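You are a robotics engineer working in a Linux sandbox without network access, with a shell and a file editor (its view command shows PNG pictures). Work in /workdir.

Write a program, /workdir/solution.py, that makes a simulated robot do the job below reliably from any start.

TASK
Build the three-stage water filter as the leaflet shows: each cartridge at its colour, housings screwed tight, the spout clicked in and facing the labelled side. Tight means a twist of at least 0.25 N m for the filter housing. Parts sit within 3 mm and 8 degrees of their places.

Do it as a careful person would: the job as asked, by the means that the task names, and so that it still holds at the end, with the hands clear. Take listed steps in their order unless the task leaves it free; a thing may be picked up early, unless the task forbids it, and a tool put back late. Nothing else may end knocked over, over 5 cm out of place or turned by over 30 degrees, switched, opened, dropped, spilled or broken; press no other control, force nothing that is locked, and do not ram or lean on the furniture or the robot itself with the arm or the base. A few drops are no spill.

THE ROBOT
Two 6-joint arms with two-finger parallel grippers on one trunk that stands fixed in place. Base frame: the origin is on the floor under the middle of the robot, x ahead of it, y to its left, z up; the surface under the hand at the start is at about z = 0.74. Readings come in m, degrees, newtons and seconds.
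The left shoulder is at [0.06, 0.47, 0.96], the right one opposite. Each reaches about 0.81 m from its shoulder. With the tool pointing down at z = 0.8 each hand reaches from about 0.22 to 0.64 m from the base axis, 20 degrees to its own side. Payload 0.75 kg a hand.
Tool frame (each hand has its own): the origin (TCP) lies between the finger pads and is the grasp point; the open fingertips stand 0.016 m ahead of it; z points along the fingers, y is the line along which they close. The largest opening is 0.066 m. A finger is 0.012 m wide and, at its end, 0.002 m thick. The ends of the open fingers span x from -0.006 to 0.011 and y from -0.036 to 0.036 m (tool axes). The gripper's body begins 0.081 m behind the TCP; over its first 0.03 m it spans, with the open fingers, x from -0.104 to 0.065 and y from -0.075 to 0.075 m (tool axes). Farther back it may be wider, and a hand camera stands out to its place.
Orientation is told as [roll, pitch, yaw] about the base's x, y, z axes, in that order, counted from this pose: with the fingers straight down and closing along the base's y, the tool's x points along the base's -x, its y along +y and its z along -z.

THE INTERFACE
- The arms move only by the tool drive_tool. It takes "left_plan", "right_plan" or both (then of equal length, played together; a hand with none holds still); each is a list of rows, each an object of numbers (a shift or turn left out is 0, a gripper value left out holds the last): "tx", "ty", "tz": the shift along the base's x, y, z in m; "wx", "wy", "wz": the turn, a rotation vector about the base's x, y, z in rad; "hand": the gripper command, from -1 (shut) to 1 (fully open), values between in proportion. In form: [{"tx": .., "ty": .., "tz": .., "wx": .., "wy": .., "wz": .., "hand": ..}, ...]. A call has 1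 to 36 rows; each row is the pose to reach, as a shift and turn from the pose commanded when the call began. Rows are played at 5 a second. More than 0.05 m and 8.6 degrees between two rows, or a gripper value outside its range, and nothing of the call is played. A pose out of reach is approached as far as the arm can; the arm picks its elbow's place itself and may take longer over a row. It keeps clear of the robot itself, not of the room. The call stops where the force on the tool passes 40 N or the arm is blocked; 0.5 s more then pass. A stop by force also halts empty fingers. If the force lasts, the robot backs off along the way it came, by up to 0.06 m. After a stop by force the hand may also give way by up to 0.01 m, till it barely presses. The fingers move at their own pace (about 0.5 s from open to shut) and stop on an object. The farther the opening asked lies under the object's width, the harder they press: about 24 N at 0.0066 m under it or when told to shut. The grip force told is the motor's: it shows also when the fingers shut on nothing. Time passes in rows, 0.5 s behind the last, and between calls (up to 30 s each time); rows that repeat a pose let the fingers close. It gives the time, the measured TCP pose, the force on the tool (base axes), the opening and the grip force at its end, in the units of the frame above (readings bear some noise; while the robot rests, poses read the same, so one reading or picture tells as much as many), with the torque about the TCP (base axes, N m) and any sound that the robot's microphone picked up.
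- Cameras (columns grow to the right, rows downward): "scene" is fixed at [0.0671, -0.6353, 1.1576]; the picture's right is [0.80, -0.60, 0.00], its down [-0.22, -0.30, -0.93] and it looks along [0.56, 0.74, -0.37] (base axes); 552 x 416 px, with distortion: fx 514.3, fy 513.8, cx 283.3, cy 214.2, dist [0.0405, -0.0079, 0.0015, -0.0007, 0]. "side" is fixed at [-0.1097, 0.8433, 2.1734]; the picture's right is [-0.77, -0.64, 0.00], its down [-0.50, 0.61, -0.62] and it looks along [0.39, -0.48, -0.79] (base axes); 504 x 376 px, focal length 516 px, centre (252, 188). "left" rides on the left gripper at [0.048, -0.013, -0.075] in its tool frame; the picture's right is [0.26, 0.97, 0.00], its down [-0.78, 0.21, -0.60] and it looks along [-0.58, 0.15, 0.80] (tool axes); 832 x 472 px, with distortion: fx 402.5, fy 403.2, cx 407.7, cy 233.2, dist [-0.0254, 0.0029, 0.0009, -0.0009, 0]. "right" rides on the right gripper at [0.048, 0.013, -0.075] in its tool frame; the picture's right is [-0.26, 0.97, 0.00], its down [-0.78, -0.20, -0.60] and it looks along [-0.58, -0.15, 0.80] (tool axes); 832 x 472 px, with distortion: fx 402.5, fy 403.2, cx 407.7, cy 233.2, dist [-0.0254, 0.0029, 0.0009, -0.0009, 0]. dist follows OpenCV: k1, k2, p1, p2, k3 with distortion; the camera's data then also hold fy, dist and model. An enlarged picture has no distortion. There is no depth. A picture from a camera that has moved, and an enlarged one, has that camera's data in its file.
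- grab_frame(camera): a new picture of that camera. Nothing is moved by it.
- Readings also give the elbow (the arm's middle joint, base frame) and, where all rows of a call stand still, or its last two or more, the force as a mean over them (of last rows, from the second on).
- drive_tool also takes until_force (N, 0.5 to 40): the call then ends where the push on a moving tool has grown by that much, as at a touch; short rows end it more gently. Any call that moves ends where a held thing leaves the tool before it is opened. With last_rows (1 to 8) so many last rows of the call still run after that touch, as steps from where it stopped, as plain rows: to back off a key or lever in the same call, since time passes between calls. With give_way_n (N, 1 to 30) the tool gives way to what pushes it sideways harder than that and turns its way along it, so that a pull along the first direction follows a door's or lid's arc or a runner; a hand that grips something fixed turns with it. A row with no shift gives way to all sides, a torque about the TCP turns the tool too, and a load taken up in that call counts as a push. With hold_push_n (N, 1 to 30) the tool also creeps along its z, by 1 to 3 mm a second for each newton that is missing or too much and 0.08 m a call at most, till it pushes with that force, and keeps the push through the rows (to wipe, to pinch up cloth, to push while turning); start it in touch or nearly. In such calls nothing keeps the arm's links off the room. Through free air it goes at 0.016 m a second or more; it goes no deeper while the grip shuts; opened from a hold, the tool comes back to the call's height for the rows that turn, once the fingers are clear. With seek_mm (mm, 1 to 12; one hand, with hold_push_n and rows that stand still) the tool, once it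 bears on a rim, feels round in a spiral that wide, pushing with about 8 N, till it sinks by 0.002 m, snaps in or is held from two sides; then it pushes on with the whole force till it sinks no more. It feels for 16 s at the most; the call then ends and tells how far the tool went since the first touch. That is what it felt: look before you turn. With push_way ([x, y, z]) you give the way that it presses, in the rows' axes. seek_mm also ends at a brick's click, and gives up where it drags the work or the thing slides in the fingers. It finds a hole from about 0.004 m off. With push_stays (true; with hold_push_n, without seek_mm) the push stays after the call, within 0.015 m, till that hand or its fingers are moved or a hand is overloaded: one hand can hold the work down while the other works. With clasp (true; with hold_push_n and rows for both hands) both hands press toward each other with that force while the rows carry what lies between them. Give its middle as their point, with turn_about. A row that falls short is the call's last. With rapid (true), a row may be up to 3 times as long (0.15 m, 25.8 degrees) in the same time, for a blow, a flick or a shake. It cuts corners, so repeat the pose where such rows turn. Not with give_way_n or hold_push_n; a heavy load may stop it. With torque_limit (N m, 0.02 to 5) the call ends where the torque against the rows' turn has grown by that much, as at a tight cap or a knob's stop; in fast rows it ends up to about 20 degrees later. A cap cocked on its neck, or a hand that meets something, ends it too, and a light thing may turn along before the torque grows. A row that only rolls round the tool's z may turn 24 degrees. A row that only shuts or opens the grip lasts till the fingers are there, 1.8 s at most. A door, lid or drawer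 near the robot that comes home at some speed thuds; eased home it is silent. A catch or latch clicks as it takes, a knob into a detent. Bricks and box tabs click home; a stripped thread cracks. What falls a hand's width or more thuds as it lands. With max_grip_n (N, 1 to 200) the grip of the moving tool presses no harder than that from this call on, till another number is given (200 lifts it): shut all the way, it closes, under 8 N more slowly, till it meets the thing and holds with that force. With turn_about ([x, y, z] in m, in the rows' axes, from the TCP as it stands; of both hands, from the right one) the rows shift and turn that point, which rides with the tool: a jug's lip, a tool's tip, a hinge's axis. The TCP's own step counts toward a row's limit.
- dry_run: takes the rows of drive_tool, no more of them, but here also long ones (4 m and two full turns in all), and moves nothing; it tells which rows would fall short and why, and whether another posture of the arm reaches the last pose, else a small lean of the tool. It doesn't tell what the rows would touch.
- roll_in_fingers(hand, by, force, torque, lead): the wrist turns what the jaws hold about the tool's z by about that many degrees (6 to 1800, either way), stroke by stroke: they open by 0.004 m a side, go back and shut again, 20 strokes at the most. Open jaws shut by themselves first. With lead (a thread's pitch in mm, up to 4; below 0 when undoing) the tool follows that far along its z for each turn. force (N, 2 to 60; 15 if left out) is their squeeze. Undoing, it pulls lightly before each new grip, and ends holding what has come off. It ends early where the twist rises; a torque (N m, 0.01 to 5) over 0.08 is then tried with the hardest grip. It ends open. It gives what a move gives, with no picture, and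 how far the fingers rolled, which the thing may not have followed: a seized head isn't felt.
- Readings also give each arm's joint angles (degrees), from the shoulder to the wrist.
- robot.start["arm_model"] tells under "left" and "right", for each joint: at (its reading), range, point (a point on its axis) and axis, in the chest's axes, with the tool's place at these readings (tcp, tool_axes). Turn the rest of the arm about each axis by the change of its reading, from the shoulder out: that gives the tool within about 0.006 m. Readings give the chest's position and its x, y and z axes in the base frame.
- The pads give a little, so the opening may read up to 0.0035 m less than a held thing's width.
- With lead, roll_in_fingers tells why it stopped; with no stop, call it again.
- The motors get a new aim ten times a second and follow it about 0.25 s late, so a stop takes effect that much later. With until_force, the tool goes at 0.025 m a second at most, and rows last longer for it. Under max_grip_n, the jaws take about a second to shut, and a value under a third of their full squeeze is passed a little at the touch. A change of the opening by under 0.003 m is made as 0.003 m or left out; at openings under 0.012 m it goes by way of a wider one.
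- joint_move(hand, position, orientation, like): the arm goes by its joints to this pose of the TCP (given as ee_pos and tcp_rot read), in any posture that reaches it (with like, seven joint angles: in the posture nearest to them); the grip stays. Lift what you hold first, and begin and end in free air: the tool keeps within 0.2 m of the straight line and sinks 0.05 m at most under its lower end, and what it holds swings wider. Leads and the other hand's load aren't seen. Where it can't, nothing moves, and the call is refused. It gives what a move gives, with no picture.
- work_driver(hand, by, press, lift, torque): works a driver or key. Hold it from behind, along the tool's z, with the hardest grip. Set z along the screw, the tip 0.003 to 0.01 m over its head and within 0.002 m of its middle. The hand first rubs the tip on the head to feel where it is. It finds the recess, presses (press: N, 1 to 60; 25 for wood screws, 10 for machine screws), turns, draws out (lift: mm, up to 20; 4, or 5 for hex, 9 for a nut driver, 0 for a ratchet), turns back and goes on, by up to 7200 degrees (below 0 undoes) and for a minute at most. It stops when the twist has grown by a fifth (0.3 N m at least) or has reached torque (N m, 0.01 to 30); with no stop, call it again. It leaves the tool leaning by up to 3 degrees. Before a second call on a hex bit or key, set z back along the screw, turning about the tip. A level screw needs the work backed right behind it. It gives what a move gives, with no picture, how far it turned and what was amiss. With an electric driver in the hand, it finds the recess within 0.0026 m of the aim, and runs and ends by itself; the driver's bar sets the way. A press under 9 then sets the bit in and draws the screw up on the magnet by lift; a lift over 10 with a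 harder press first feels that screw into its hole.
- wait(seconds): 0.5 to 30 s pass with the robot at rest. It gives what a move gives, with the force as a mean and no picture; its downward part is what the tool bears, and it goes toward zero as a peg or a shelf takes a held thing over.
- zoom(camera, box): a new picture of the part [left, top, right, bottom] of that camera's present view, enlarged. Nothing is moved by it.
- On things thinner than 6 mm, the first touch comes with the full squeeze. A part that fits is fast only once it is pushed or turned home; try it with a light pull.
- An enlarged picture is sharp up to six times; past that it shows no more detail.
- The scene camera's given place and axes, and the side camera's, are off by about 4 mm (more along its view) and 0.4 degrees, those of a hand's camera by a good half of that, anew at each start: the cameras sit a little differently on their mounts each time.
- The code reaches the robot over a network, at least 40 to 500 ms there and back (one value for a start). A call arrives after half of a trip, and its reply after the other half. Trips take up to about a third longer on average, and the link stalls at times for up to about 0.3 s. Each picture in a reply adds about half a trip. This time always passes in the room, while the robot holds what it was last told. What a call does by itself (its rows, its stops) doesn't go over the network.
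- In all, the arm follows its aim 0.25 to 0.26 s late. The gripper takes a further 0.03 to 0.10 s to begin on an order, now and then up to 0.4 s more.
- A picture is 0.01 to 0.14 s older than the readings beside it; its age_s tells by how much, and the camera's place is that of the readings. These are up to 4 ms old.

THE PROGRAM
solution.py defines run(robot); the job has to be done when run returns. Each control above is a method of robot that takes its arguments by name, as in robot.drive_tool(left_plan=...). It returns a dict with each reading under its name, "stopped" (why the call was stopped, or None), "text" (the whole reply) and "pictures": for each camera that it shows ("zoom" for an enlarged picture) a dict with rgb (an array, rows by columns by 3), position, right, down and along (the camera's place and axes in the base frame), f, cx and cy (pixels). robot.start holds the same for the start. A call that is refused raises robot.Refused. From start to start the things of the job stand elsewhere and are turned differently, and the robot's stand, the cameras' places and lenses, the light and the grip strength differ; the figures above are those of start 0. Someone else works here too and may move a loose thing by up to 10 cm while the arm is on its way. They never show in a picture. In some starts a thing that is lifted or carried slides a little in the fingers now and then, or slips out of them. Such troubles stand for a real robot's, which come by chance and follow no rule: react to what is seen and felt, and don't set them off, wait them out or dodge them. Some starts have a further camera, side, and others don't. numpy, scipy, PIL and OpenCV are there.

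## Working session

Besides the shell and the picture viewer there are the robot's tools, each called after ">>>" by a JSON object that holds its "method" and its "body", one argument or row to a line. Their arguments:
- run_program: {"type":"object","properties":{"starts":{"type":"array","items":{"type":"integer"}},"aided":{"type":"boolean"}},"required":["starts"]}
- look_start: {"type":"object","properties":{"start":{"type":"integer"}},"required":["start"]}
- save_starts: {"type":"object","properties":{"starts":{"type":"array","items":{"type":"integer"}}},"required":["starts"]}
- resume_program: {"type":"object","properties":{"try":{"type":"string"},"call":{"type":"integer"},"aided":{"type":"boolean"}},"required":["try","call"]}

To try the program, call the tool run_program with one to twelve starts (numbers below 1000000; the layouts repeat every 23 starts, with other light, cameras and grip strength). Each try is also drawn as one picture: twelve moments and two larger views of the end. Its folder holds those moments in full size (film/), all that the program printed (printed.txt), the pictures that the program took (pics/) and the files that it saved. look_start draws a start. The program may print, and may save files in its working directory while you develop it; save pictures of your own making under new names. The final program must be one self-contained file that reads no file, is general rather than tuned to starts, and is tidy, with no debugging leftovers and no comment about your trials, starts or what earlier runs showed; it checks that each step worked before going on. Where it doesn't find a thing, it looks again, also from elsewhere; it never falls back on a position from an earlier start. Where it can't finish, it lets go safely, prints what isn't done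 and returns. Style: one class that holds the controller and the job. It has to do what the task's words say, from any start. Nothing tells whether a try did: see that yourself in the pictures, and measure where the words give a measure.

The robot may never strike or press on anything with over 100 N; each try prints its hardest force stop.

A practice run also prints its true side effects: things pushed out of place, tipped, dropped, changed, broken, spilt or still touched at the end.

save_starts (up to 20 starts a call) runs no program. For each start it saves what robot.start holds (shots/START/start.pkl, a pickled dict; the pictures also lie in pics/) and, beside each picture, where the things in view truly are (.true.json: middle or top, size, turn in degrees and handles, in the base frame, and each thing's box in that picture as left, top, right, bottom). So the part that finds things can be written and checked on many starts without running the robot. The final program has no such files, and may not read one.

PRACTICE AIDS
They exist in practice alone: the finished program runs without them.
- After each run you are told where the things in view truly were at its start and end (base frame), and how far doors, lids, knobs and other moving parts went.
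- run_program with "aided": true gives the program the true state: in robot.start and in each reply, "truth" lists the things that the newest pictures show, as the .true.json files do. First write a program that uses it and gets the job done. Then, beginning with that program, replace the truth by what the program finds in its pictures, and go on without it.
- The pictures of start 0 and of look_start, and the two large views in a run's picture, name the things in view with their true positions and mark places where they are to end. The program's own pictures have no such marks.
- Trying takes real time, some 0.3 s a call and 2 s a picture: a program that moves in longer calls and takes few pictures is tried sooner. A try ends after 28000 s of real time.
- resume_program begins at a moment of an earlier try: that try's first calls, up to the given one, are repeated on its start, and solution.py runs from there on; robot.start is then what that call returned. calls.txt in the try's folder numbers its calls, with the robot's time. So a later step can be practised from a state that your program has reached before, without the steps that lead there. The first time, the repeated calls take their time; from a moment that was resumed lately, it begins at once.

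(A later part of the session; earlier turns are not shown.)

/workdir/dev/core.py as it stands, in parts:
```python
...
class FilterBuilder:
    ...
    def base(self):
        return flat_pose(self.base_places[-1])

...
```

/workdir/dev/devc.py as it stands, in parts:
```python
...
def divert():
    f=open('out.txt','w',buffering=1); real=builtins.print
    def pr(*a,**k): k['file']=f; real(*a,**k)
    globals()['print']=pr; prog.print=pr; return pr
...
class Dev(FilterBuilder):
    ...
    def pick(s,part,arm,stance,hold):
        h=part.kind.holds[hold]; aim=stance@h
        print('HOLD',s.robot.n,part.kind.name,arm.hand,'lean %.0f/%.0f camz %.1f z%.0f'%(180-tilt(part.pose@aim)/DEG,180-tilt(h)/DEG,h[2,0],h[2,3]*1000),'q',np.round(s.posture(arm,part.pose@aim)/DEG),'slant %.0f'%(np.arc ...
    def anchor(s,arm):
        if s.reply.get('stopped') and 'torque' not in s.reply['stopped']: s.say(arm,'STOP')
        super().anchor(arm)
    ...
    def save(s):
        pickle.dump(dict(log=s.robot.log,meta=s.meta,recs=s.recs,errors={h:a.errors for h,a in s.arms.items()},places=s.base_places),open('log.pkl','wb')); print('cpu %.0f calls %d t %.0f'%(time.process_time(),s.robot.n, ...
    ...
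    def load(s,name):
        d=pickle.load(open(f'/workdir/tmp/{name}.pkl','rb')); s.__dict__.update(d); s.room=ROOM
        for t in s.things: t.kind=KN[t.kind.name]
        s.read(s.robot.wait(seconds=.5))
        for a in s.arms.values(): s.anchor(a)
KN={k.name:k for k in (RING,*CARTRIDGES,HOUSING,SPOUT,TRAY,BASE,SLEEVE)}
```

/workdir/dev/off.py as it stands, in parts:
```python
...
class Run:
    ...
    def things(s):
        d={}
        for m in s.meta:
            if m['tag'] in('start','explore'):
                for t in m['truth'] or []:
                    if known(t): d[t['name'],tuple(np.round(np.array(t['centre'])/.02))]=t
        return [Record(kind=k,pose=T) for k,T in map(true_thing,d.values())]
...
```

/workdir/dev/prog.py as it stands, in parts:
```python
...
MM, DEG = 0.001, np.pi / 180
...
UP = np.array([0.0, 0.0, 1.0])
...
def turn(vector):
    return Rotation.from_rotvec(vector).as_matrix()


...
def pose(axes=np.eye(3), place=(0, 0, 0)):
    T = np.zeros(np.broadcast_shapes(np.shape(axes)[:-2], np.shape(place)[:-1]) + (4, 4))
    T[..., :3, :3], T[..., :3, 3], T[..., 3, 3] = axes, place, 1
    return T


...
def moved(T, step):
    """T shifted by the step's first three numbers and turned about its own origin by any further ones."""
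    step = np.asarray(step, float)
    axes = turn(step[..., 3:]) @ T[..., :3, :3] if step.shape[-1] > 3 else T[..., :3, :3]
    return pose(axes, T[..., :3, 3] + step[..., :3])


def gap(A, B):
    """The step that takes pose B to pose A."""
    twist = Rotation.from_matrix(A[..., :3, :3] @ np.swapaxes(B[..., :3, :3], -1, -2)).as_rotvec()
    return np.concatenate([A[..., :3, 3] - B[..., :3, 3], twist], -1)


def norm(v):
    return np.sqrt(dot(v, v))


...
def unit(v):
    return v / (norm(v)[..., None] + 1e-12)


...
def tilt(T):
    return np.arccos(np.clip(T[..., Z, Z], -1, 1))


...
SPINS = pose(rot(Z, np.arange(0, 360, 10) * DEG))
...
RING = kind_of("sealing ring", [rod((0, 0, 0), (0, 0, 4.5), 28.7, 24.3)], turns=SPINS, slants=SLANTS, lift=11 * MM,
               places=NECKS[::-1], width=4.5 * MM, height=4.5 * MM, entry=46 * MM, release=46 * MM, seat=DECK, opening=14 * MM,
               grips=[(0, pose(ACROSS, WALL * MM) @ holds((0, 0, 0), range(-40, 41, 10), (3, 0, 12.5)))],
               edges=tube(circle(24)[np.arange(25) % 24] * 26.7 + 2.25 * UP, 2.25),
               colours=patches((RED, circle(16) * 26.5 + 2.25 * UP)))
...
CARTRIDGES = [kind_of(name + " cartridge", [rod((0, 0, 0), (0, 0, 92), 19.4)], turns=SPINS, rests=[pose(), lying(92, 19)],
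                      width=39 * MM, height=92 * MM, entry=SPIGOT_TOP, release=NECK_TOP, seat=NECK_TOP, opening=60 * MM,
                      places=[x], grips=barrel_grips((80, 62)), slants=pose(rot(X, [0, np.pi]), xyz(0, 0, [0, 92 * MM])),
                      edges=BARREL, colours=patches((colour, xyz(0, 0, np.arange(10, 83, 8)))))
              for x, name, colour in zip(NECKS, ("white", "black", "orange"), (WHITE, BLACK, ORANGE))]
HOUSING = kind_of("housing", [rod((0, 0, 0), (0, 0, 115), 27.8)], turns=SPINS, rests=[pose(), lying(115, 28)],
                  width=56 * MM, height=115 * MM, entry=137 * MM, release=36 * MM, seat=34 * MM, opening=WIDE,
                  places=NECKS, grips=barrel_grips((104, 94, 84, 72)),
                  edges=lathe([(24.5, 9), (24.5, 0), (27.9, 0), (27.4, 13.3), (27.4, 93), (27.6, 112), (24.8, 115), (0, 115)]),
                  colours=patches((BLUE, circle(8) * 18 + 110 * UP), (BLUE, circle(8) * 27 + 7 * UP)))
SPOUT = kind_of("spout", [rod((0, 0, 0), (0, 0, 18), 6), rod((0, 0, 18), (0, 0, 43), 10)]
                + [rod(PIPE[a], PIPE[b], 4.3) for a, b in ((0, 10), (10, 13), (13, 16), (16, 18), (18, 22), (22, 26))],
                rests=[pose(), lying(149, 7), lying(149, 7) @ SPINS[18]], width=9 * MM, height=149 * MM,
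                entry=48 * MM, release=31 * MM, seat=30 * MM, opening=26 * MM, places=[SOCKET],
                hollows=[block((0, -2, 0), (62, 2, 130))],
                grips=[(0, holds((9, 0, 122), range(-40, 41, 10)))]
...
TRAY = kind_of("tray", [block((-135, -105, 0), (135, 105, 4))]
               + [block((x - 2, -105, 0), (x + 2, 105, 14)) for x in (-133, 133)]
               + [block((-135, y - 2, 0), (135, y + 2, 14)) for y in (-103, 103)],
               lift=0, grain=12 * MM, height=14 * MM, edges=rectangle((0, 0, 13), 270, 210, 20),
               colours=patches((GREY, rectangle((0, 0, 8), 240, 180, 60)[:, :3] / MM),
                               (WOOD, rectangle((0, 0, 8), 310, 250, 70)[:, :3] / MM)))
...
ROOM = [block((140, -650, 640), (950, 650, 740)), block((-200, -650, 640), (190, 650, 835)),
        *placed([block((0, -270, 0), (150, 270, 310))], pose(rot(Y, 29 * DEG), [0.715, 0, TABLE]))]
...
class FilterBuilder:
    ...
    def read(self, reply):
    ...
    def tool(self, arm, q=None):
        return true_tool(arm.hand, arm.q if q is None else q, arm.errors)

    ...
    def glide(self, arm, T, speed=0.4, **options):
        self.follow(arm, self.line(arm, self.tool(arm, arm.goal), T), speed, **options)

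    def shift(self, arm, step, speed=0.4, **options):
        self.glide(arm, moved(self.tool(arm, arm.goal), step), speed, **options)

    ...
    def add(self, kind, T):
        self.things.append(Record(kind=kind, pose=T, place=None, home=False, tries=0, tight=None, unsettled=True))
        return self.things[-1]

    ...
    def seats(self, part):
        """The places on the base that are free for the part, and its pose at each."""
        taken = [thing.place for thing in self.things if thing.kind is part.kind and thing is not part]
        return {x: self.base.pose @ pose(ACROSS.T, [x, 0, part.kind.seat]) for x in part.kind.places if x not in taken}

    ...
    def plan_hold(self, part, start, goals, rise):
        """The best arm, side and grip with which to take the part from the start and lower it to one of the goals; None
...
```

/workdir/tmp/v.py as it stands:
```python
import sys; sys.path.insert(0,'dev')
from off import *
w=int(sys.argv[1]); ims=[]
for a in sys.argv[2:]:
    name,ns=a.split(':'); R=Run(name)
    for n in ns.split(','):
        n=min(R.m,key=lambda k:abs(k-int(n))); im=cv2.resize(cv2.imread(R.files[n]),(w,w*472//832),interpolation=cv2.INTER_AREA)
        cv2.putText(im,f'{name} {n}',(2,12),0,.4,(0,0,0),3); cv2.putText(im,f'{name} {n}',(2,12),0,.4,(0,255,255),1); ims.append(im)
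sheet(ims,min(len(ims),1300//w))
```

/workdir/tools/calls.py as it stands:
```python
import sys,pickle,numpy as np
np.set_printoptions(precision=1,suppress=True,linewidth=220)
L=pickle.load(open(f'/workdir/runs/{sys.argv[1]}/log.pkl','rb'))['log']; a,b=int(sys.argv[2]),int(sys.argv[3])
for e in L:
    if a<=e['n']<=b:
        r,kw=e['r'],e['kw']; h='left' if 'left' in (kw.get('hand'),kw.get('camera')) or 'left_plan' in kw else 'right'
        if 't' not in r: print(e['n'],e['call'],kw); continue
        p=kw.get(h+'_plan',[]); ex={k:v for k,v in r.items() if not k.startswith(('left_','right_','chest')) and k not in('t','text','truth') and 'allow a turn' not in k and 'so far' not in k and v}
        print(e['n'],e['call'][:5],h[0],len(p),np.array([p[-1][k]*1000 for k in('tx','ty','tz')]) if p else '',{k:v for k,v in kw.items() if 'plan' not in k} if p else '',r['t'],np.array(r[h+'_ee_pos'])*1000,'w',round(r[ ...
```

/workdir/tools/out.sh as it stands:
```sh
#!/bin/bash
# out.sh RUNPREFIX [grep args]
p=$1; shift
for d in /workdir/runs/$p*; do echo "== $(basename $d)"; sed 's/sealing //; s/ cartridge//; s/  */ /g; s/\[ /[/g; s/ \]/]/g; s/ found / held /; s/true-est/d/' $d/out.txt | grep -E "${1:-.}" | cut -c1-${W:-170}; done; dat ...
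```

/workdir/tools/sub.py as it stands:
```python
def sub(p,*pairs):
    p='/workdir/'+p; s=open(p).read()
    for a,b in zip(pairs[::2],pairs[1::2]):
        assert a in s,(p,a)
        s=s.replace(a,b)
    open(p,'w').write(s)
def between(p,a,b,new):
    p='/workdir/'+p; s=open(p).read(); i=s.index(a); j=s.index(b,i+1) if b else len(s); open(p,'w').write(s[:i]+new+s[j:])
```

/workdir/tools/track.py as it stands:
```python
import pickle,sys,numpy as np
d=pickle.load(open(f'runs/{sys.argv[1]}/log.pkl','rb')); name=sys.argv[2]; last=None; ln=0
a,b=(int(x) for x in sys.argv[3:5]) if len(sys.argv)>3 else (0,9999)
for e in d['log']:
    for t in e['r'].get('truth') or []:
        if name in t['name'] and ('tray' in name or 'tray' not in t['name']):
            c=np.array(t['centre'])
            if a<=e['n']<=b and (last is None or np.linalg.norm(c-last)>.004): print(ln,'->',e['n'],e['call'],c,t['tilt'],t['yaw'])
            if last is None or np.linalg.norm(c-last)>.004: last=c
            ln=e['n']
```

View /workdir/runs/035_start86/film.png

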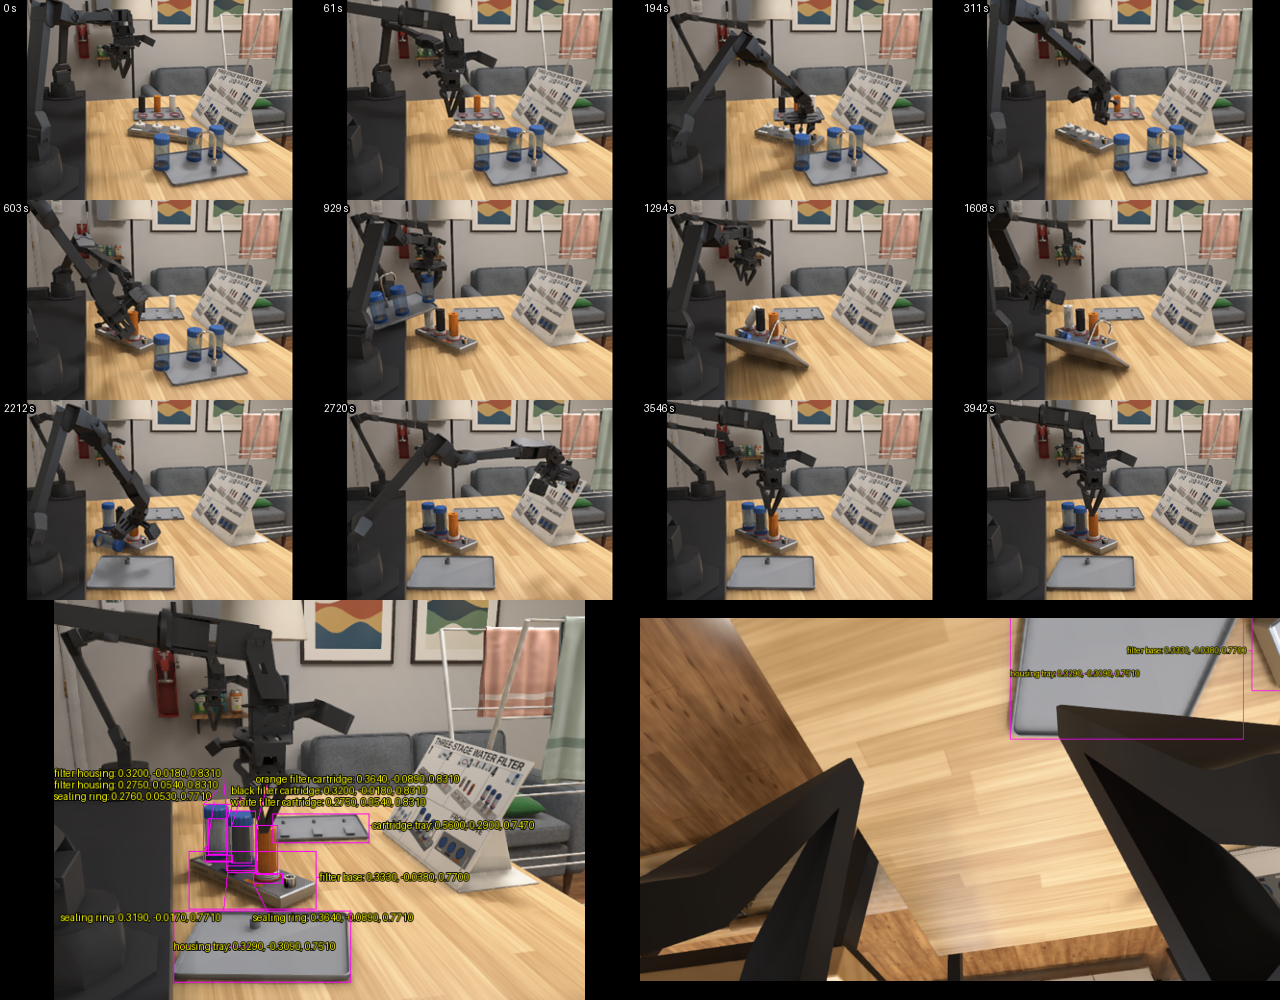

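```bash
cd /workdir && python tools/calls.py 035_start86 312 324 | cut -c1-170; python tmp/v.py 620 035_start86:313,315; python tools/track.py 035_start86 'housing tray' 0 330; ls dev; grep -n "load(" -r dev/*.py tmp/*.py | head -5 | cut -c1-200
```

```text
312 drive r 25 [169.1 161.4 -40.3] {} 781.5 [ 465.3 -325.1  973.5] w 66.0 0.1 F [-8.7, -2.4, -2.4] [-0.07, 0.06, -0.09] [  20.2   17.3   83.5   -1.3   82.2 -157.5] 
313 zoom {'camera': 'right', 'box': [215, 10, 585, 220]}
314 drive r 29 [-63.2  19.9 -57.4] {} 788.4 [ 405.4 -304.4  915.3] w 66.0 0.0 F [7.5, 2.2, -0.4] [-0.09, 0.1, 0.15] [ 23.1   1.4 119.1   6.9  43.   40.6] 
315 zoom {'camera': 'right', 'box': [138, 0, 600, 261]}
316 drive r 14 [28.2 28.1 -8. ] {} 794.5 [ 431.2 -276.6  909. ] w 66.0 0.0 F [-7.3, -6.2, -0.8] [0.16, -0.05, 0.12] [ 34.9  25.5  86.  -15.8  83.  132.6] 
317 zoom {'camera': 'right', 'box': [195, 0, 644, 254]}
318 drive r 6 [ -2.6 -12.5 -26.2] {} 796.8 [ 429.7 -284.4  887.6] w 66.0 0.1 F [1.3, 1.4, 3.2] [0.01, 0.18, 0.03] [ 34.2  26.   89.6 -16.   78.5 133.2] 
319 drive r 9 [ -3.3 -23.8 -70.1] {} 799.3 [ 426.5 -308.   817.5] w 66.0 0.1 F [1.2, 1.5, 3.2] [-0.05, 0.16, 0.07] [ 31.8  30.2  97.7 -17.7  65.8 134.5] 
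320 drive r 2 [0. 0. 0.] {} 800.6 [ 426.1 -308.2  817. ] w 54.3 30.5 F [-1.2, -0.9, 3.3] [0.29, -0.12, 0.13] [ 31.8  30.3  97.8 -17.7  65.8 134.6] 
321 drive r 8 [ 3.7  3.8 52. ] {} 802.9 [ 419.  -309.7  847.1] w 54.3 31.2 F [1.3, 1.4, -12.9] [0.0, 0.64, -0.05] [ 31.8  27.1  96.7 -16.2  71.8 132.4] 
322 drive r 36 [-139.   291.9  183.5] {} 810.9 [ 296.   -20.6 1037. ] w 54.3 30.9 F [-5.1, -12.0, -10.5] [-0.17, -0.96, -0.14] [ 60.6  21.4  66.    4.4  80.3 -13.3] 
323 drive r 10 [-18.6  69.9 -74.4] {} 813.6 [278.6  51.5 967.3] w 54.3 31.1 F [0.6, 0.8, -2.8] [-0.06, -0.88, -0.02] [ 64.6  32.2  62.5   7.9  69.3 -34.8] 
324 grab_frame {'camera': 'right'}
0 -> 1 joint_move [ 0.558 -0.318  0.751] 0 -88.0
320 -> 321 drive_tool [ 0.549 -0.32   0.772] 4 -88.0
321 -> 322 drive_tool [0.161 0.014 0.976] 4 80.0
322 -> 323 drive_tool [0.146 0.037 0.897] 3 104.0
326 -> 327 drive_tool [0.145 0.036 0.892] 3 104.0
329 -> 330 drive_tool [0.144 0.037 0.883] 2 103.0
__pycache__
core.py
core_v1.py
devc.py
devsol.py
exp.py
fake.py
kin.py
off.py
prog.py
showlog.py
vis.py
dev/devc.py:108:    def load(s,name):
dev/devc.py:109:        d=pickle.load(open(f'/workdir/tmp/{name}.pkl','rb')); s.__dict__.update(d); s.room=ROOM
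dev/exp.py:40:    def load(s,name):
dev/exp.py:41:        s.__dict__.update(pickle.load(open(f'/workdir/tmp/{name}.pkl','rb'))); s.read(s.robot.wait(seconds=0.5))
dev/fake.py:8:        super().__init__(Record(Refused=KeyError,start=pickle.load(open(f'/workdir/shots/{st}/start.pkl','rb')))); s.room=ROOM; s.out=[]; s.rows=0; s.calls=0; s.random=np.random.default_
```

View /workdir/tmp/a.png

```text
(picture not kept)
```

```bash
cd /workdir && python - <<'E'
import pickle,numpy as np
d=pickle.load(open('runs/035_start86/log.pkl','rb')); last=None
for e in d['log'][319:407]:
    tr=e['r'].get('truth') or []; p=np.array(e['r'].get('right_ee_pos',[0,0,0]))
    t=[x for x in tr if x['name']=='housing tray']; h=sorted([x for x in tr if x['name']=='filter housing'],key=lambda x:np.linalg.norm(x['centre']-p))
    if t and h and p.any():
        s=(np.round((np.array(t[0]['centre'])-h[0]['centre'])*1000).tolist(),t[0]['tilt'],h[0]['tilt'],(t[0]['yaw']-h[0]['yaw'])%360)
        if s!=last: print(e['n'],round(e['r']['t']),h[0]['centre'],*s)
        last=s
E
```

```text
320 801 [0.424, -0.307, 0.802] [134.0, -11.0, -51.0] 0 0 281.0
321 803 [0.417, -0.309, 0.833] [132.0, -11.0, -61.0] 4 2 281.0
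322 811 [0.293, -0.021, 1.025] [-132.0, 35.0, -49.0] 4 5 281.0
323 814 [0.278, 0.052, 0.956] [-132.0, -15.0, -59.0] 3 2 282.0
325 818 [0.278, 0.051, 0.955] [-133.0, -15.0, -60.0] 3 2 282.0
327 822 [0.277, 0.051, 0.952] [-132.0, -15.0, -60.0] 3 2 282.0
329 828 [0.277, 0.051, 0.951] [-132.0, -15.0, -60.0] 4 1 282.0
330 831 [0.276, 0.052, 0.941] [-132.0, -15.0, -58.0] 2 1 281.0
331 832 [0.276, 0.052, 0.941] [-133.0, -15.0, -58.0] 2 1 281.0
332 834 [0.276, 0.054, 0.94] [-133.0, -15.0, -56.0] 2 1 281.0
333 837 [0.275, 0.049, 0.941] [-132.0, -14.0, -59.0] 3 1 281.0
334 840 [0.276, 0.052, 0.941] [-133.0, -14.0, -59.0] 3 2 281.0
335 843 [0.275, 0.046, 0.942] [-132.0, -14.0, -60.0] 4 2 281.0
336 846 [0.275, 0.05, 0.941] [-132.0, -15.0, -59.0] 3 2 281.0
337 848 [0.276, 0.045, 0.942] [-131.0, -15.0, -61.0] 4 2 281.0
338 851 [0.275, 0.05, 0.941] [-131.0, -16.0, -59.0] 3 2 281.0
339 854 [0.275, 0.044, 0.949] [-130.0, -13.0, -63.0] 5 3 281.0
340 855 [0.276, 0.044, 0.949] [-131.0, -13.0, -63.0] 5 3 281.0
341 856 [0.277, 0.043, 0.949] [-130.0, -13.0, -64.0] 6 4 281.0
342 861 [0.293, -0.484, 1.004] [-15.0, 129.0, -68.0] 12 11 281.0
343 866 [0.293, -0.484, 1.003] [-16.0, 128.0, -67.0] 12 11 281.0
345 869 [0.292, -0.484, 1.003] [-15.0, 128.0, -68.0] 12 11 281.0
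349 880 [0.292, -0.484, 1.003] [-15.0, 128.0, -69.0] 12 10 281.0
351 888 [0.291, -0.484, 1.003] [-14.0, 128.0, -69.0] 12 10 280.0
353 895 [0.291, -0.484, 1.003] [-14.0, 128.0, -70.0] 12 10 280.0
359 909 [0.291, -0.485, 1.003] [-14.0, 128.0, -71.0] 13 10 280.0
360 915 [0.277, 0.049, 0.956] [-127.0, -22.0, -70.0] 12 11 282.0
362 919 [0.277, 0.05, 0.956] [-127.0, -22.0, -71.0] 12 11 282.0
364 924 [0.277, 0.051, 0.956] [-127.0, -23.0, -71.0] 12 10 282.0
366 929 [0.277, 0.051, 0.956] [-126.0, -23.0, -72.0] 12 10 282.0
367 934 [0.278, 0.055, 0.943] [-128.0, -36.0, -64.0] 5 2 281.0
368 935 [0.275, 0.055, 0.942] [-129.0, -35.0, -61.0] 4 1 281.0
369 936 [0.275, 0.055, 0.942] [-130.0, -35.0, -61.0] 4 0 281.0
370 937 [0.275, 0.055, 0.942] [-129.0, -35.0, -60.0] 3 1 281.0
372 941 [0.275, 0.05, 0.943] [-129.0, -34.0, -63.0] 4 1 281.0
373 944 [0.275, 0.052, 0.942] [-129.0, -34.0, -61.0] 4 2 281.0
374 945 [0.274, 0.051, 0.942] [-129.0, -34.0, -61.0] 4 1 281.0
377 952 [0.294, -0.484, 1.005] [-12.0, 126.0, -74.0] 12 8 281.0
378 960 [0.294, -0.485, 1.004] [-12.0, 127.0, -75.0] 12 8 281.0
379 963 [0.293, -0.485, 1.004] [-11.0, 127.0, -75.0] 12 8 281.0
381 972 [0.293, -0.485, 1.004] [-11.0, 126.0, -76.0] 13 8 281.0
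382 979 [0.293, -0.485, 1.004] [-11.0, 126.0, -77.0] 13 8 280.0
384 988 [0.293, -0.485, 1.004] [-11.0, 126.0, -78.0] 13 8 280.0
386 996 [0.293, -0.485, 1.004] [-11.0, 125.0, -79.0] 14 8 280.0
388 1002 [0.293, -0.487, 0.998] [-9.0, 122.0, -86.0] 15 9 280.0
390 1008 [0.295, -0.491, 0.976] [-5.0, 115.0, -95.0] 18 13 281.0
392 1015 [0.296, -0.492, 0.975] [-5.0, 116.0, -94.0] 18 13 281.0
398 1036 [0.296, -0.493, 0.974] [-6.0, 116.0, -94.0] 18 13 281.0
403 1051 [0.296, -0.494, 0.973] [-6.0, 117.0, -94.0] 18 13 281.0
405 1059 [0.296, -0.493, 0.971] [-32.0, 110.0, -115.0] 50 11 271.0
406 1061 [0.297, -0.493, 0.971] [-30.0, 110.0, -116.0] 50 11 272.0
```

```bash
cd /workdir && cat > dev/resume.py <<'E'
from devc import *
class Wrap:
    def __init__(s,r):
        s.r=r; s.Refused=r.Refused; a=r.grab_frame(camera='left'); b=r.grab_frame(camera='right')
        s.start=dict(r.wait(seconds=.5),pictures={**a['pictures'],**b['pictures']})
    def __getattr__(s,n): return getattr(s.r,n)
def restore(robot,run,n,cls=Dev):
    d=pickle.load(open(f'/workdir/runs/{run}/log.pkl','rb')); c=cls(Wrap(robot)); c.room=ROOM; c.tag='job'
    m=[m for m in d['meta'] if m['n']>n][0]
    for k,T in m['things']:
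        t=c.add(KN[k],T)
        if t.kind is TRAY: tray=t
        if t.kind is RING: t.bar=tray.pose[:3,Y]
    c.base=c.things[0]; c.base.unsettled=False; c.base_places=d['places']
    for h,a in c.arms.items(): a.errors=d['errors'][h]; c.anchor(a)
    handy=sorted(c.things,key=lambda t:(tilt(t.pose)>1,t.pose[X,3])); c.parts=[t for k in (RING,*CARTRIDGES[::-1],HOUSING,SPOUT) for t in handy if t.kind is k]
    for p in c.parts:
        for x,seat in c.seats(p).items():
            if norm(gap(p.pose,seat)[:3])<.005: p.place,p.home,p.tight=x,True,True
    return c
E
cat > solution.py <<'E'
import sys; sys.path.insert(0,'/workdir/dev')
from resume import *
def run(robot):
    print=divert(); c=restore(robot,'035_start86',315)
    def st(tag):
        r=c.reply; tr=r['truth']; p=np.array(r['right_ee_pos'])
        t=[x for x in tr if x['name']=='housing tray']; h=sorted([x for x in tr if x['name']=='filter housing'],key=lambda x:norm(x['centre']-p))
        print(tag,'H',h[0]['centre'],h[0]['tilt'],h[0]['yaw'],'T',t and (t[0]['centre'],t[0]['tilt'],t[0]['yaw']),'w',r['right_width'],r['right_contact_force'],r['right_ft_torque'],np.round(gap(c.tool(a),c.tool(a,a.goal))*[1000,1000,1000,57,57,57]))
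    try:
        part=next(p for p in c.parts if not p.home); a=c.arms['right']
        seat=list(c.seats(part).values())[0]
        c.pick(part,*c.plan_hold(part,part.pose,moved(seat,.002*UP)@SPINS,.129)); st('picked')
        tray=[t for t in c.things if t.kind is TRAY][1]; T0=c.tool(a,a.goal); foot=part.pose[:3,3]
        way=unit((tray.pose[:3,3]-foot)*[1,1,0]); print('jaws',T0[:3,Y],'way',way)
        for ang in (8,16,24):
            piv=foot+.028*way; M=pose(turn(np.cross(UP,way)*ang*DEG),piv)@pose(place=-piv)
            c.glide(a,M@T0,.15,push=-15*UP); st('tip %d'%ang)
        c.shift(a,.04*UP,.2); st('lift')
    except Exception: print(traceback.format_exc())
    finally: c.save()
E
```

```text
(no output)
```

>>> {"method": "resume_program", "body": {
  "try": "035_start86",
  "call": 315,
  "aided": true
}}

```text
start 86: the program ran to its end; ended at 818 s after 16 calls; force stops 0; side effects: trio housing0 is still touched; picture: runs/036_start86/film.png
truly, at the start (base frame, m): filter base middle [0.505, -0.015, 0.77], turned -34.0 degrees; sealing ring middle [0.468, 0.259, 0.753], turned -99.0 degrees; white filter cartridge middle [0.657, 0.325, 0.79], turned -99.0 degrees; sealing ring middle [0.555, 0.245, 0.753], turned -99.0 degrees; black filter cartridge middle [0.483, 0.353, 0.79], turned -99.0 degrees; sealing ring middle [0.642, 0.231, 0.753], turned -99.0 degrees; orange filter cartridge middle [0.57, 0.339, 0.79], turned -99.0 degrees; filter housing middle [0.424, -0.307, 0.802], turned -9.0 degrees; filter housing middle [0.556, -0.273, 0.801], turned -88.0 degrees; filter housing middle [0.644, -0.269, 0.801], turned -88.0 degrees; filter spout middle [0.559, -0.373, 0.818], turned -88.0 degrees; cartridge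 tray middle [0.562, 0.289, 0.747], turned -99.0 degrees; housing tray middle [0.558, -0.318, 0.751], turned -88.0 degrees
truly, at the end (base frame, m): filter base middle [0.333, -0.038, 0.77], turned -58.0 degrees; sealing ring middle [0.364, -0.089, 0.771], turned 171.0 degrees; white filter cartridge middle [0.275, 0.054, 0.831], turned 167.0 degrees; sealing ring middle [0.32, -0.017, 0.771], turned -137.0 degrees; black filter cartridge middle [0.32, -0.017, 0.831], turned -142.0 degrees; sealing ring middle [0.276, 0.053, 0.771], turned -138.0 degrees; orange filter cartridge middle [0.365, -0.088, 0.831], turned -79.0 degrees; filter housing middle [0.459, -0.312, 0.856], turned -8.0 degrees; filter housing middle [0.584, -0.276, 0.828], turned -87.0 degrees; filter housing middle [0.67, -0.27, 0.81], turned -87.0 degrees; filter spout middle [0.595, -0.375, 0.845], turned -87.0 degrees; housing tray middle [0.577, -0.321, 0.779], turned -87.0 degrees; cartridge tray middle [0.56, 0.29, 0.747], turned -99.0 degrees
```

```bash
cd /workdir && cat $(ls -td runs/*/ | head -1)out.txt | sed 's/  */ /g' | cut -c1-220
```

```text
HOLD 2 housing right lean 19/20 camz -0.3 z72 q [ 32. 30. 97. -18. 67. 135.] slant 0
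picked H [0.424, -0.307, 0.802] 0 -9.0 T ([0.558, -0.318, 0.751], 0, -88.0) w 0.0543 [-4.0, -1.6, 2.7] [0.24, -0.3, 0.18] [ 1. -0. -0. -0. -0. 0.]
jaws [ 0.99 -0.14 -0. ] way [ 1. -0.06 -0. ]
tip 8 H [0.427, -0.306, 0.805] 3 -9.0 T ([0.558, -0.317, 0.752], 1, -88.0) w 0.0552 [-10.7, -3.0, 2.5] [-0.12, -1.31, -0.04] [-4. 1. -4. -0. 0. -1.]
tip 16 H [0.44, -0.302, 0.814] 6 -10.0 T ([0.569, -0.315, 0.757], 3, -89.0) w 0.0591 [-13.9, -2.3, 9.7] [-0.23, -2.74, -0.02] [-2. 6. 2. -0. -1. -1.]
tip 24 H [0.452, -0.299, 0.82] 8 -11.0 T ([0.578, -0.314, 0.76], 4, -90.0) w 0.066 [-16.4, -1.8, 10.1] [-0.36, -2.99, -0.14] [-3. 10. 4. -1. -1. -0.]
lift H [0.459, -0.312, 0.856] 15 -8.0 T ([0.577, -0.321, 0.779], 12, -87.0) w 0.057 [4.5, 1.3, -5.1] [0.05, -1.36, 0.02] [ 7. -3. 3. 0. -2. -1.]
cpu 4 calls 13 t 818
```

```bash
cd /workdir && python - <<'E'
import sys; sys.path.insert(0,'tools')
from sub import *
between('solution.py','        for ang in (8,16,24):','    except Exception','''        for ang in (0,6,10,13,16):
            piv=foot; M=pose(turn(np.cross(UP,way)*ang*DEG),piv)@pose(place=-piv)
            c.glide(a,M@T0,.15,push=-20*UP); st('tip %d'%ang)
            if ang: c.read(c.robot.wait(seconds=20)); st('wait')
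        c.glide(a,M@T0,.15); st('relax')
        c.shift(a,.03*UP,.2); st('lift')
''')
E
```

```text
(no output)
```

>>> {"method": "resume_program", "body": {
  "try": "035_start86",
  "call": 315,
  "aided": true
}}

```text
start 86: the program ran to its end; ended at 899 s after 21 calls; force stops 0; side effects: trio housing0 is still touched; picture: runs/037_start86/film.png
truly, at the start (base frame, m): filter base middle [0.505, -0.015, 0.77], turned -34.0 degrees; sealing ring middle [0.468, 0.259, 0.753], turned -99.0 degrees; white filter cartridge middle [0.657, 0.325, 0.79], turned -99.0 degrees; sealing ring middle [0.555, 0.245, 0.753], turned -99.0 degrees; black filter cartridge middle [0.483, 0.353, 0.79], turned -99.0 degrees; sealing ring middle [0.642, 0.231, 0.753], turned -99.0 degrees; orange filter cartridge middle [0.57, 0.339, 0.79], turned -99.0 degrees; filter housing middle [0.424, -0.307, 0.802], turned -9.0 degrees; filter housing middle [0.556, -0.273, 0.801], turned -88.0 degrees; filter housing middle [0.644, -0.269, 0.801], turned -88.0 degrees; filter spout middle [0.559, -0.373, 0.818], turned -88.0 degrees; cartridge tray middle [0.562, 0.289, 0.747], turned -99.0 degrees; housing tray middle [0.558, -0.318, 0.751], turned -88.0 degrees
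truly, at the end (base frame, m): filter base middle [0.333, -0.038, 0.77], turned -58.0 degrees; sealing ring middle [0.364, -0.089, 0.771], turned 171.0 degrees; white filter cartridge middle [0.275, 0.054, 0.831], turned 167.0 degrees; sealing ring middle [0.32, -0.017, 0.771], turned -137.0 degrees; black filter cartridge middle [0.32, -0.017, 0.831], turned -142.0 degrees; sealing ring middle [0.276, 0.053, 0.771], turned -138.0 degrees; orange filter cartridge middle [0.365, -0.088, 0.831], turned -79.0 degrees; filter housing middle [0.447, -0.31, 0.836], turned -9.0 degrees; filter housing middle [0.577, -0.272, 0.817], turned -88.0 degrees; filter housing middle [0.665, -0.269, 0.807], turned -89.0 degrees; filter spout middle [0.583, -0.372, 0.835], turned -88.0 degrees; housing tray middle [0.572, -0.318, 0.767], turned -88.0 degrees; cartridge tray middle [0.56, 0.29, 0.747], turned -99.0 degrees
```

```bash
cd /workdir && cat $(ls -td runs/*/ | head -1)out.txt | sed 's/  */ /g' | cut -c1-220
```

```text
HOLD 2 housing right lean 19/20 camz -0.3 z72 q [ 32. 30. 97. -18. 67. 135.] slant 0
picked H [0.424, -0.307, 0.802] 0 -9.0 T ([0.558, -0.318, 0.751], 0, -88.0) w 0.0543 [1.8, 1.6, 4.8] [-0.07, 0.1, -0.14] [ 0. 0. -0. -0. -0. 0.]
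jaws [ 0.99 -0.14 0. ] way [ 1. -0.07 -0. ]
tip 0 H [0.424, -0.307, 0.802] 0 -9.0 T ([0.558, -0.318, 0.751], 0, -88.0) w 0.0543 [-3.4, -0.9, 14.4] [0.09, 0.0, 0.13] [ 0. 0. -1. -0. -0. 0.]
tip 6 H [0.426, -0.307, 0.802] 2 -9.0 T ([0.558, -0.318, 0.751], 0, -88.0) w 0.0549 [-9.2, -3.3, 7.6] [-0.13, -1.1, 0.0] [-4. 0. -2. 0. 0. -0.]
wait H [0.427, -0.307, 0.802] 2 -9.0 T ([0.559, -0.318, 0.751], 0, -88.0) w 0.0549 [-5.6, -2.7, 9.0] [-0.06, -1.03, 0.03] [-4. 0. -3. 0. 1. -1.]
tip 10 H [0.429, -0.304, 0.802] 2 -10.0 T ([0.56, -0.316, 0.751], 0, -88.0) w 0.0561 [-14.1, -3.5, 8.2] [-0.3, -2.35, -0.26] [-6. 4. -3. -0. -0. -1.]
wait H [0.43, -0.304, 0.803] 3 -10.0 T ([0.561, -0.316, 0.751], 0, -88.0) w 0.0561 [-8.2, -0.8, 7.7] [-0.13, -1.21, -0.19] [-4. 3. -3. -0. 0. -1.]
tip 13 H [0.433, -0.302, 0.804] 4 -10.0 T ([0.563, -0.315, 0.752], 0, -89.0) w 0.0579 [-15.8, -2.6, 8.3] [-0.37, -2.71, -0.19] [-6. 6. -2. -1. -0. -1.]
wait H [0.435, -0.303, 0.804] 5 -10.0 T ([0.564, -0.315, 0.751], 0, -89.0) w 0.0573 [-6.2, -0.1, 7.2] [-0.23, -1.22, -0.16] [-4. 4. -2. -0. 0. -0.]
tip 16 H [0.436, -0.302, 0.804] 5 -10.0 T ([0.565, -0.315, 0.751], 0, -89.0) w 0.0603 [-12.6, -1.7, 7.2] [-0.39, -1.52, -0.27] [-6. 5. -3. -0. 0. -1.]
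wait H [0.443, -0.305, 0.804] 6 -10.0 T ([0.572, -0.315, 0.751], 0, -89.0) w 0.0594 [-2.5, 0.6, 6.0] [-0.33, -1.22, -0.24] [ 0. 1. -4. 0. -1. -1.]
relax H [0.446, -0.306, 0.807] 7 -10.0 T ([0.574, -0.316, 0.753], 1, -89.0) w 0.0585 [-3.0, -0.2, 0.2] [-0.35, -1.31, -0.17] [ 3. 0. -1. -0. -1. -1.]
lift H [0.447, -0.31, 0.836] 9 -9.0 T ([0.572, -0.318, 0.767], 7, -88.0) w 0.0555 [2.6, -0.5, -7.4] [-0.02, -0.74, -0.01] [ 5. -4. -1. -0. -1. -1.]
cpu 3 calls 18 t 899
```

```bash
cd /workdir && python - <<'E'
import sys; sys.path.insert(0,'tools')
from sub import *
between('solution.py','        for ang in (0,6,','    except Exception','''        for ang in (0,15,22,28,34):
            piv=foot+.05*UP; M=pose(turn(np.cross(UP,way)*ang*DEG),piv)@pose(place=-piv)
            c.glide(a,M@T0,.15,push=-25*UP); st('tip %d'%ang)
            if ang>15: c.read(c.robot.wait(seconds=5)); st('wait')
        c.glide(a,M@T0,.15); st('relax')
        c.shift(a,.03*UP,.2); st('lift')
''')
E
```

```text
(no output)
```

>>> {"method": "resume_program", "body": {
  "try": "035_start86",
  "call": 315,
  "aided": true
}}

```text
start 86: the program ran to its end; ended at 838 s after 20 calls; force stops 0; side effects: trio housing0 is still touched; picture: runs/038_start86/film.png
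truly, at the start (base frame, m): filter base middle [0.505, -0.015, 0.77], turned -34.0 degrees; sealing ring middle [0.468, 0.259, 0.753], turned -99.0 degrees; white filter cartridge middle [0.657, 0.325, 0.79], turned -99.0 degrees; sealing ring middle [0.555, 0.245, 0.753], turned -99.0 degrees; black filter cartridge middle [0.483, 0.353, 0.79], turned -99.0 degrees; sealing ring middle [0.642, 0.231, 0.753], turned -99.0 degrees; orange filter cartridge middle [0.57, 0.339, 0.79], turned -99.0 degrees; filter housing middle [0.424, -0.307, 0.802], turned -9.0 degrees; filter housing middle [0.556, -0.273, 0.801], turned -88.0 degrees; filter housing middle [0.644, -0.269, 0.801], turned -88.0 degrees; filter spout middle [0.559, -0.373, 0.818], turned -88.0 degrees; cartridge tray middle [0.562, 0.289, 0.747], turned -99.0 degrees; housing tray middle [0.558, -0.318, 0.751], turned -88.0 degrees
truly, at the end (base frame, m): filter base middle [0.333, -0.038, 0.77], turned -58.0 degrees; sealing ring middle [0.364, -0.089, 0.771], turned 171.0 degrees; white filter cartridge middle [0.275, 0.054, 0.831], turned 167.0 degrees; sealing ring middle [0.32, -0.017, 0.771], turned -137.0 degrees; black filter cartridge middle [0.32, -0.017, 0.831], turned -142.0 degrees; sealing ring middle [0.276, 0.053, 0.771], turned -138.0 degrees; orange filter cartridge middle [0.365, -0.088, 0.831], turned -79.0 degrees; filter housing middle [0.434, -0.304, 0.838], turned -7.0 degrees; filter housing middle [0.573, -0.268, 0.801], turned -85.0 degrees; filter housing middle [0.654, -0.267, 0.801], turned -90.0 degrees; filter spout middle [0.563, -0.366, 0.818], turned -90.0 degrees; housing tray middle [0.565, -0.311, 0.751], turned -90.0 degrees; cartridge tray middle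 [0.56, 0.29, 0.747], turned -99.0 degrees
```

```bash
cd /workdir && cat $(ls -td runs/*/ | head -1)out.txt | sed 's/  */ /g' | cut -c1-220
```

```text
HOLD 2 housing right lean 19/20 camz -0.3 z72 q [ 32. 30. 97. -18. 67. 135.] slant 0
picked H [0.424, -0.307, 0.802] 0 -9.0 T ([0.558, -0.318, 0.751], 0, -88.0) w 0.0543 [-2.4, -1.2, 4.3] [0.29, -0.03, -0.06] [ 0. -0. -0. 0. -0. -0.]
jaws [ 0.99 -0.14 0. ] way [ 1. -0.07 -0. ]
tip 0 H [0.424, -0.307, 0.802] 0 -9.0 T ([0.558, -0.318, 0.751], 0, -88.0) w 0.0543 [-2.5, 0.6, 19.0] [0.16, 0.06, -0.14] [ 0. -0. -0. 0. -0. -0.]
tip 15 H [0.428, -0.305, 0.804] 3 -9.0 T ([0.559, -0.317, 0.752], 0, -88.0) w 0.0609 [-11.8, -3.7, 7.3] [-0.12, -2.84, -0.02] [-1. 1. -4. -1. -1. -1.]
tip 22 H [0.431, -0.302, 0.808] 5 -10.0 T ([0.56, -0.315, 0.754], 1, -89.0) w 0.066 [-13.4, -1.4, 10.6] [-0.4, -3.49, -0.12] [-1. 5. -2. -1. -2. -1.]
wait H [0.432, -0.303, 0.807] 5 -10.0 T ([0.561, -0.315, 0.753], 1, -89.0) w 0.066 [-8.4, -0.9, 9.2] [-0.33, -2.56, -0.07] [ 0. 4. -3. -1. -1. -1.]
tip 28 H [0.439, -0.299, 0.821] 9 -11.0 T ([0.564, -0.313, 0.76], 4, -90.0) w 0.0657 [-22.0, -4.3, 21.8] [-0.23, -5.5, -0.33] [ 5. 8. 12. -1. -4. -1.]
wait H [0.443, -0.299, 0.818] 9 -13.0 T ([0.567, -0.311, 0.757], 2, -90.0) w 0.066 [-8.4, -1.9, 18.8] [0.34, -4.54, 0.16] [ 9. 7. 9. -0. -4. -0.]
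tip 34 H [0.435, -0.295, 0.823] 28 -6.0 T ([0.564, -0.311, 0.751], 0, -90.0) w 0.0546 [-20.4, -5.9, 28.7] [0.93, -3.65, 0.06] [ 3. 9. 17. 1. -3. 0.]
wait H [0.435, -0.296, 0.822] 29 -6.0 T ([0.564, -0.311, 0.751], 0, -90.0) w 0.0546 [-17.3, -4.8, 27.6] [0.88, -3.55, 0.04] [ 3. 9. 16. 1. -2. 0.]
relax H [0.436, -0.296, 0.824] 29 -6.0 T ([0.565, -0.311, 0.751], 0, -90.0) w 0.0546 [-5.1, 1.6, 19.0] [0.55, -2.33, 0.02] [ 5. 9. 18. 0. -2. 0.]
lift H [0.434, -0.304, 0.838] 31 -7.0 T ([0.565, -0.311, 0.751], 0, -90.0) w 0.0546 [8.4, 4.9, -4.3] [0.03, -0.16, -0.08] [ 2. 2. 2. 0. -0. -0.]
cpu 3 calls 17 t 837
```

```bash
cd /workdir && python - <<'E'
import pickle,glob,numpy as np,collections
S=collections.defaultdict(list)
for f in sorted(glob.glob('runs/03[0-5]*/log.pkl')):
    L=pickle.load(open(f,'rb'))['log']
    for a,b,c in zip(L,L[1:],L[2:]):
        for h in('left','right'):
            if all(e['call']=='drive_tool' and h+'_plan' in e['kw'] for e in(a,b,c)) and a['r'][h+'_finger_force']<5 and b['r'][h+'_finger_force']>15 and c['kw'][h+'_plan'][-1]['tz']>.03:
                dz=(c['r'][h+'_ee_pos'][2]-b['r'][h+'_ee_pos'][2])*1000
                if dz<50: S[round(b['r'][h+'_width']/.018)].append((round(40-dz,1),f[5:-8]))
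for k,v in S.items(): v.sort(); print(k,len(v),v[len(v)//2][0],v[-6:])
E
W=130 tools/out.sh 035_start78 | awk '/DRAW 654/,/HOLD 964/' | grep -v -E 'HOME|base OK|orange OK|black OK' | head -14;  python tools/track.py 035_start78 spout 650 1000
```

```text
0 119 -0.1 [(3.1, '030_start9'), (3.3, '035_start88'), (3.6, '034_start48'), (5.9, '033_start7'), (8.7, '030_start3'), (11.8, '035_start78')]
2 110 1.7 [(3.4, '034_start49'), (3.5, '034_start49'), (3.5, '035_start70'), (3.6, '030_start19'), (3.7, '035_start79'), (4.1, '030_start12')]
3 108 2.2 [(4.7, '030_start9'), (4.7, '033_start57'), (4.8, '035_start79'), (4.9, '034_start49'), (5.3, '034_start59'), (9.9, '035_start86')]
DRAW 654 [0.41 0.47] sag 2.1
 rec 661 held spout OK v3 e0.76 c0.24 est [125. -3.2 138.4] t23.4 yaw -1.0 d [-1.2 0.3 -0.4] t23.0
Trying again, since the spout has slipped in the fingers.
 rec 673 held spout OK v3 e0.66 c0.42 est [275.5 -367. 222.8] t22.9 yaw -47.0 d [0.3 2.2 0.2] t23.0
 rec 682 spot spout FAIL v2 e0.02 c0.19 est [75.9 -199.9 74.5] t0.0 yaw -67.7 d [-32.3 -12.4 -66.5] t93.0
SEARCH 682 spout
 rec 694 spot spout FAIL v5 e-0.02 c0.22 est [75.9 -199.9 74.5] t0.0 yaw -67.7 d [-32.3 -12.4 -66.5] t93.0
 rec 706 spot spout FAIL v5 e0.02 c0.24 est [75.9 -199.9 74.5] t0.0 yaw -67.7 d [-32.3 -12.4 -66.5] t93.0
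 rec 718 spot spout OK v5 e0.39 c0.65 est [81.4 -281.4 93.3] t33.3 yaw -53.2 d [-37.7 69.2 -85.3] t93.0
 rec 722 spot spout FAIL v2 e0.05 c0.28 est [81.4 -281.4 93.3] t33.3 yaw -53.2 d [-37.7 69.2 -85.3] t93.0
 rec 733 spot spout OK v5 e0.40 c0.74 est [130.5 -176.7 65.2] t6.2 yaw 134.5 d [-86.8 -35.5 -57.2] t93.0
 rec 738 spot spout FAIL v2 e0.02 c0.30 est [130.5 -176.7 65.2] t6.2 yaw 134.5 d [-86.8 -35.5 -57.2] t93.0
 rec 749 spot spout FAIL v5 e-0.03 c0.07 est [75.9 -199.9 74.5] t0.0 yaw -67.7 d [-32.3 -12.4 -66.5] t93.0
Trying again, since the spout isn't to be seen.
652 -> 653 drive_tool [ 0.549 -0.395  0.857] 2 -98.0
654 -> 655 drive_tool [ 0.448 -0.113  0.88 ] 23 -45.0
663 -> 664 drive_tool [ 0.306 -0.479  0.964] 23 -90.0
673 -> 674 drive_tool [ 0.276 -0.22   0.842] 0 -111.0
674 -> 675 drive_tool [ 0.277 -0.221  0.814] 1 -111.0
675 -> 676 drive_tool [ 0.244 -0.208  0.749] 93 29.0
970 -> 971 drive_tool [ 0.245 -0.211  0.783] 101 -42.0
977 -> 978 drive_tool [ 0.316 -0.213  0.778] 93 -178.0
978 -> 979 drive_tool [ 0.317 -0.203  0.775] 89 -42.0
979 -> 980 drive_tool [ 0.318 -0.201  0.748] 91 98.0
```

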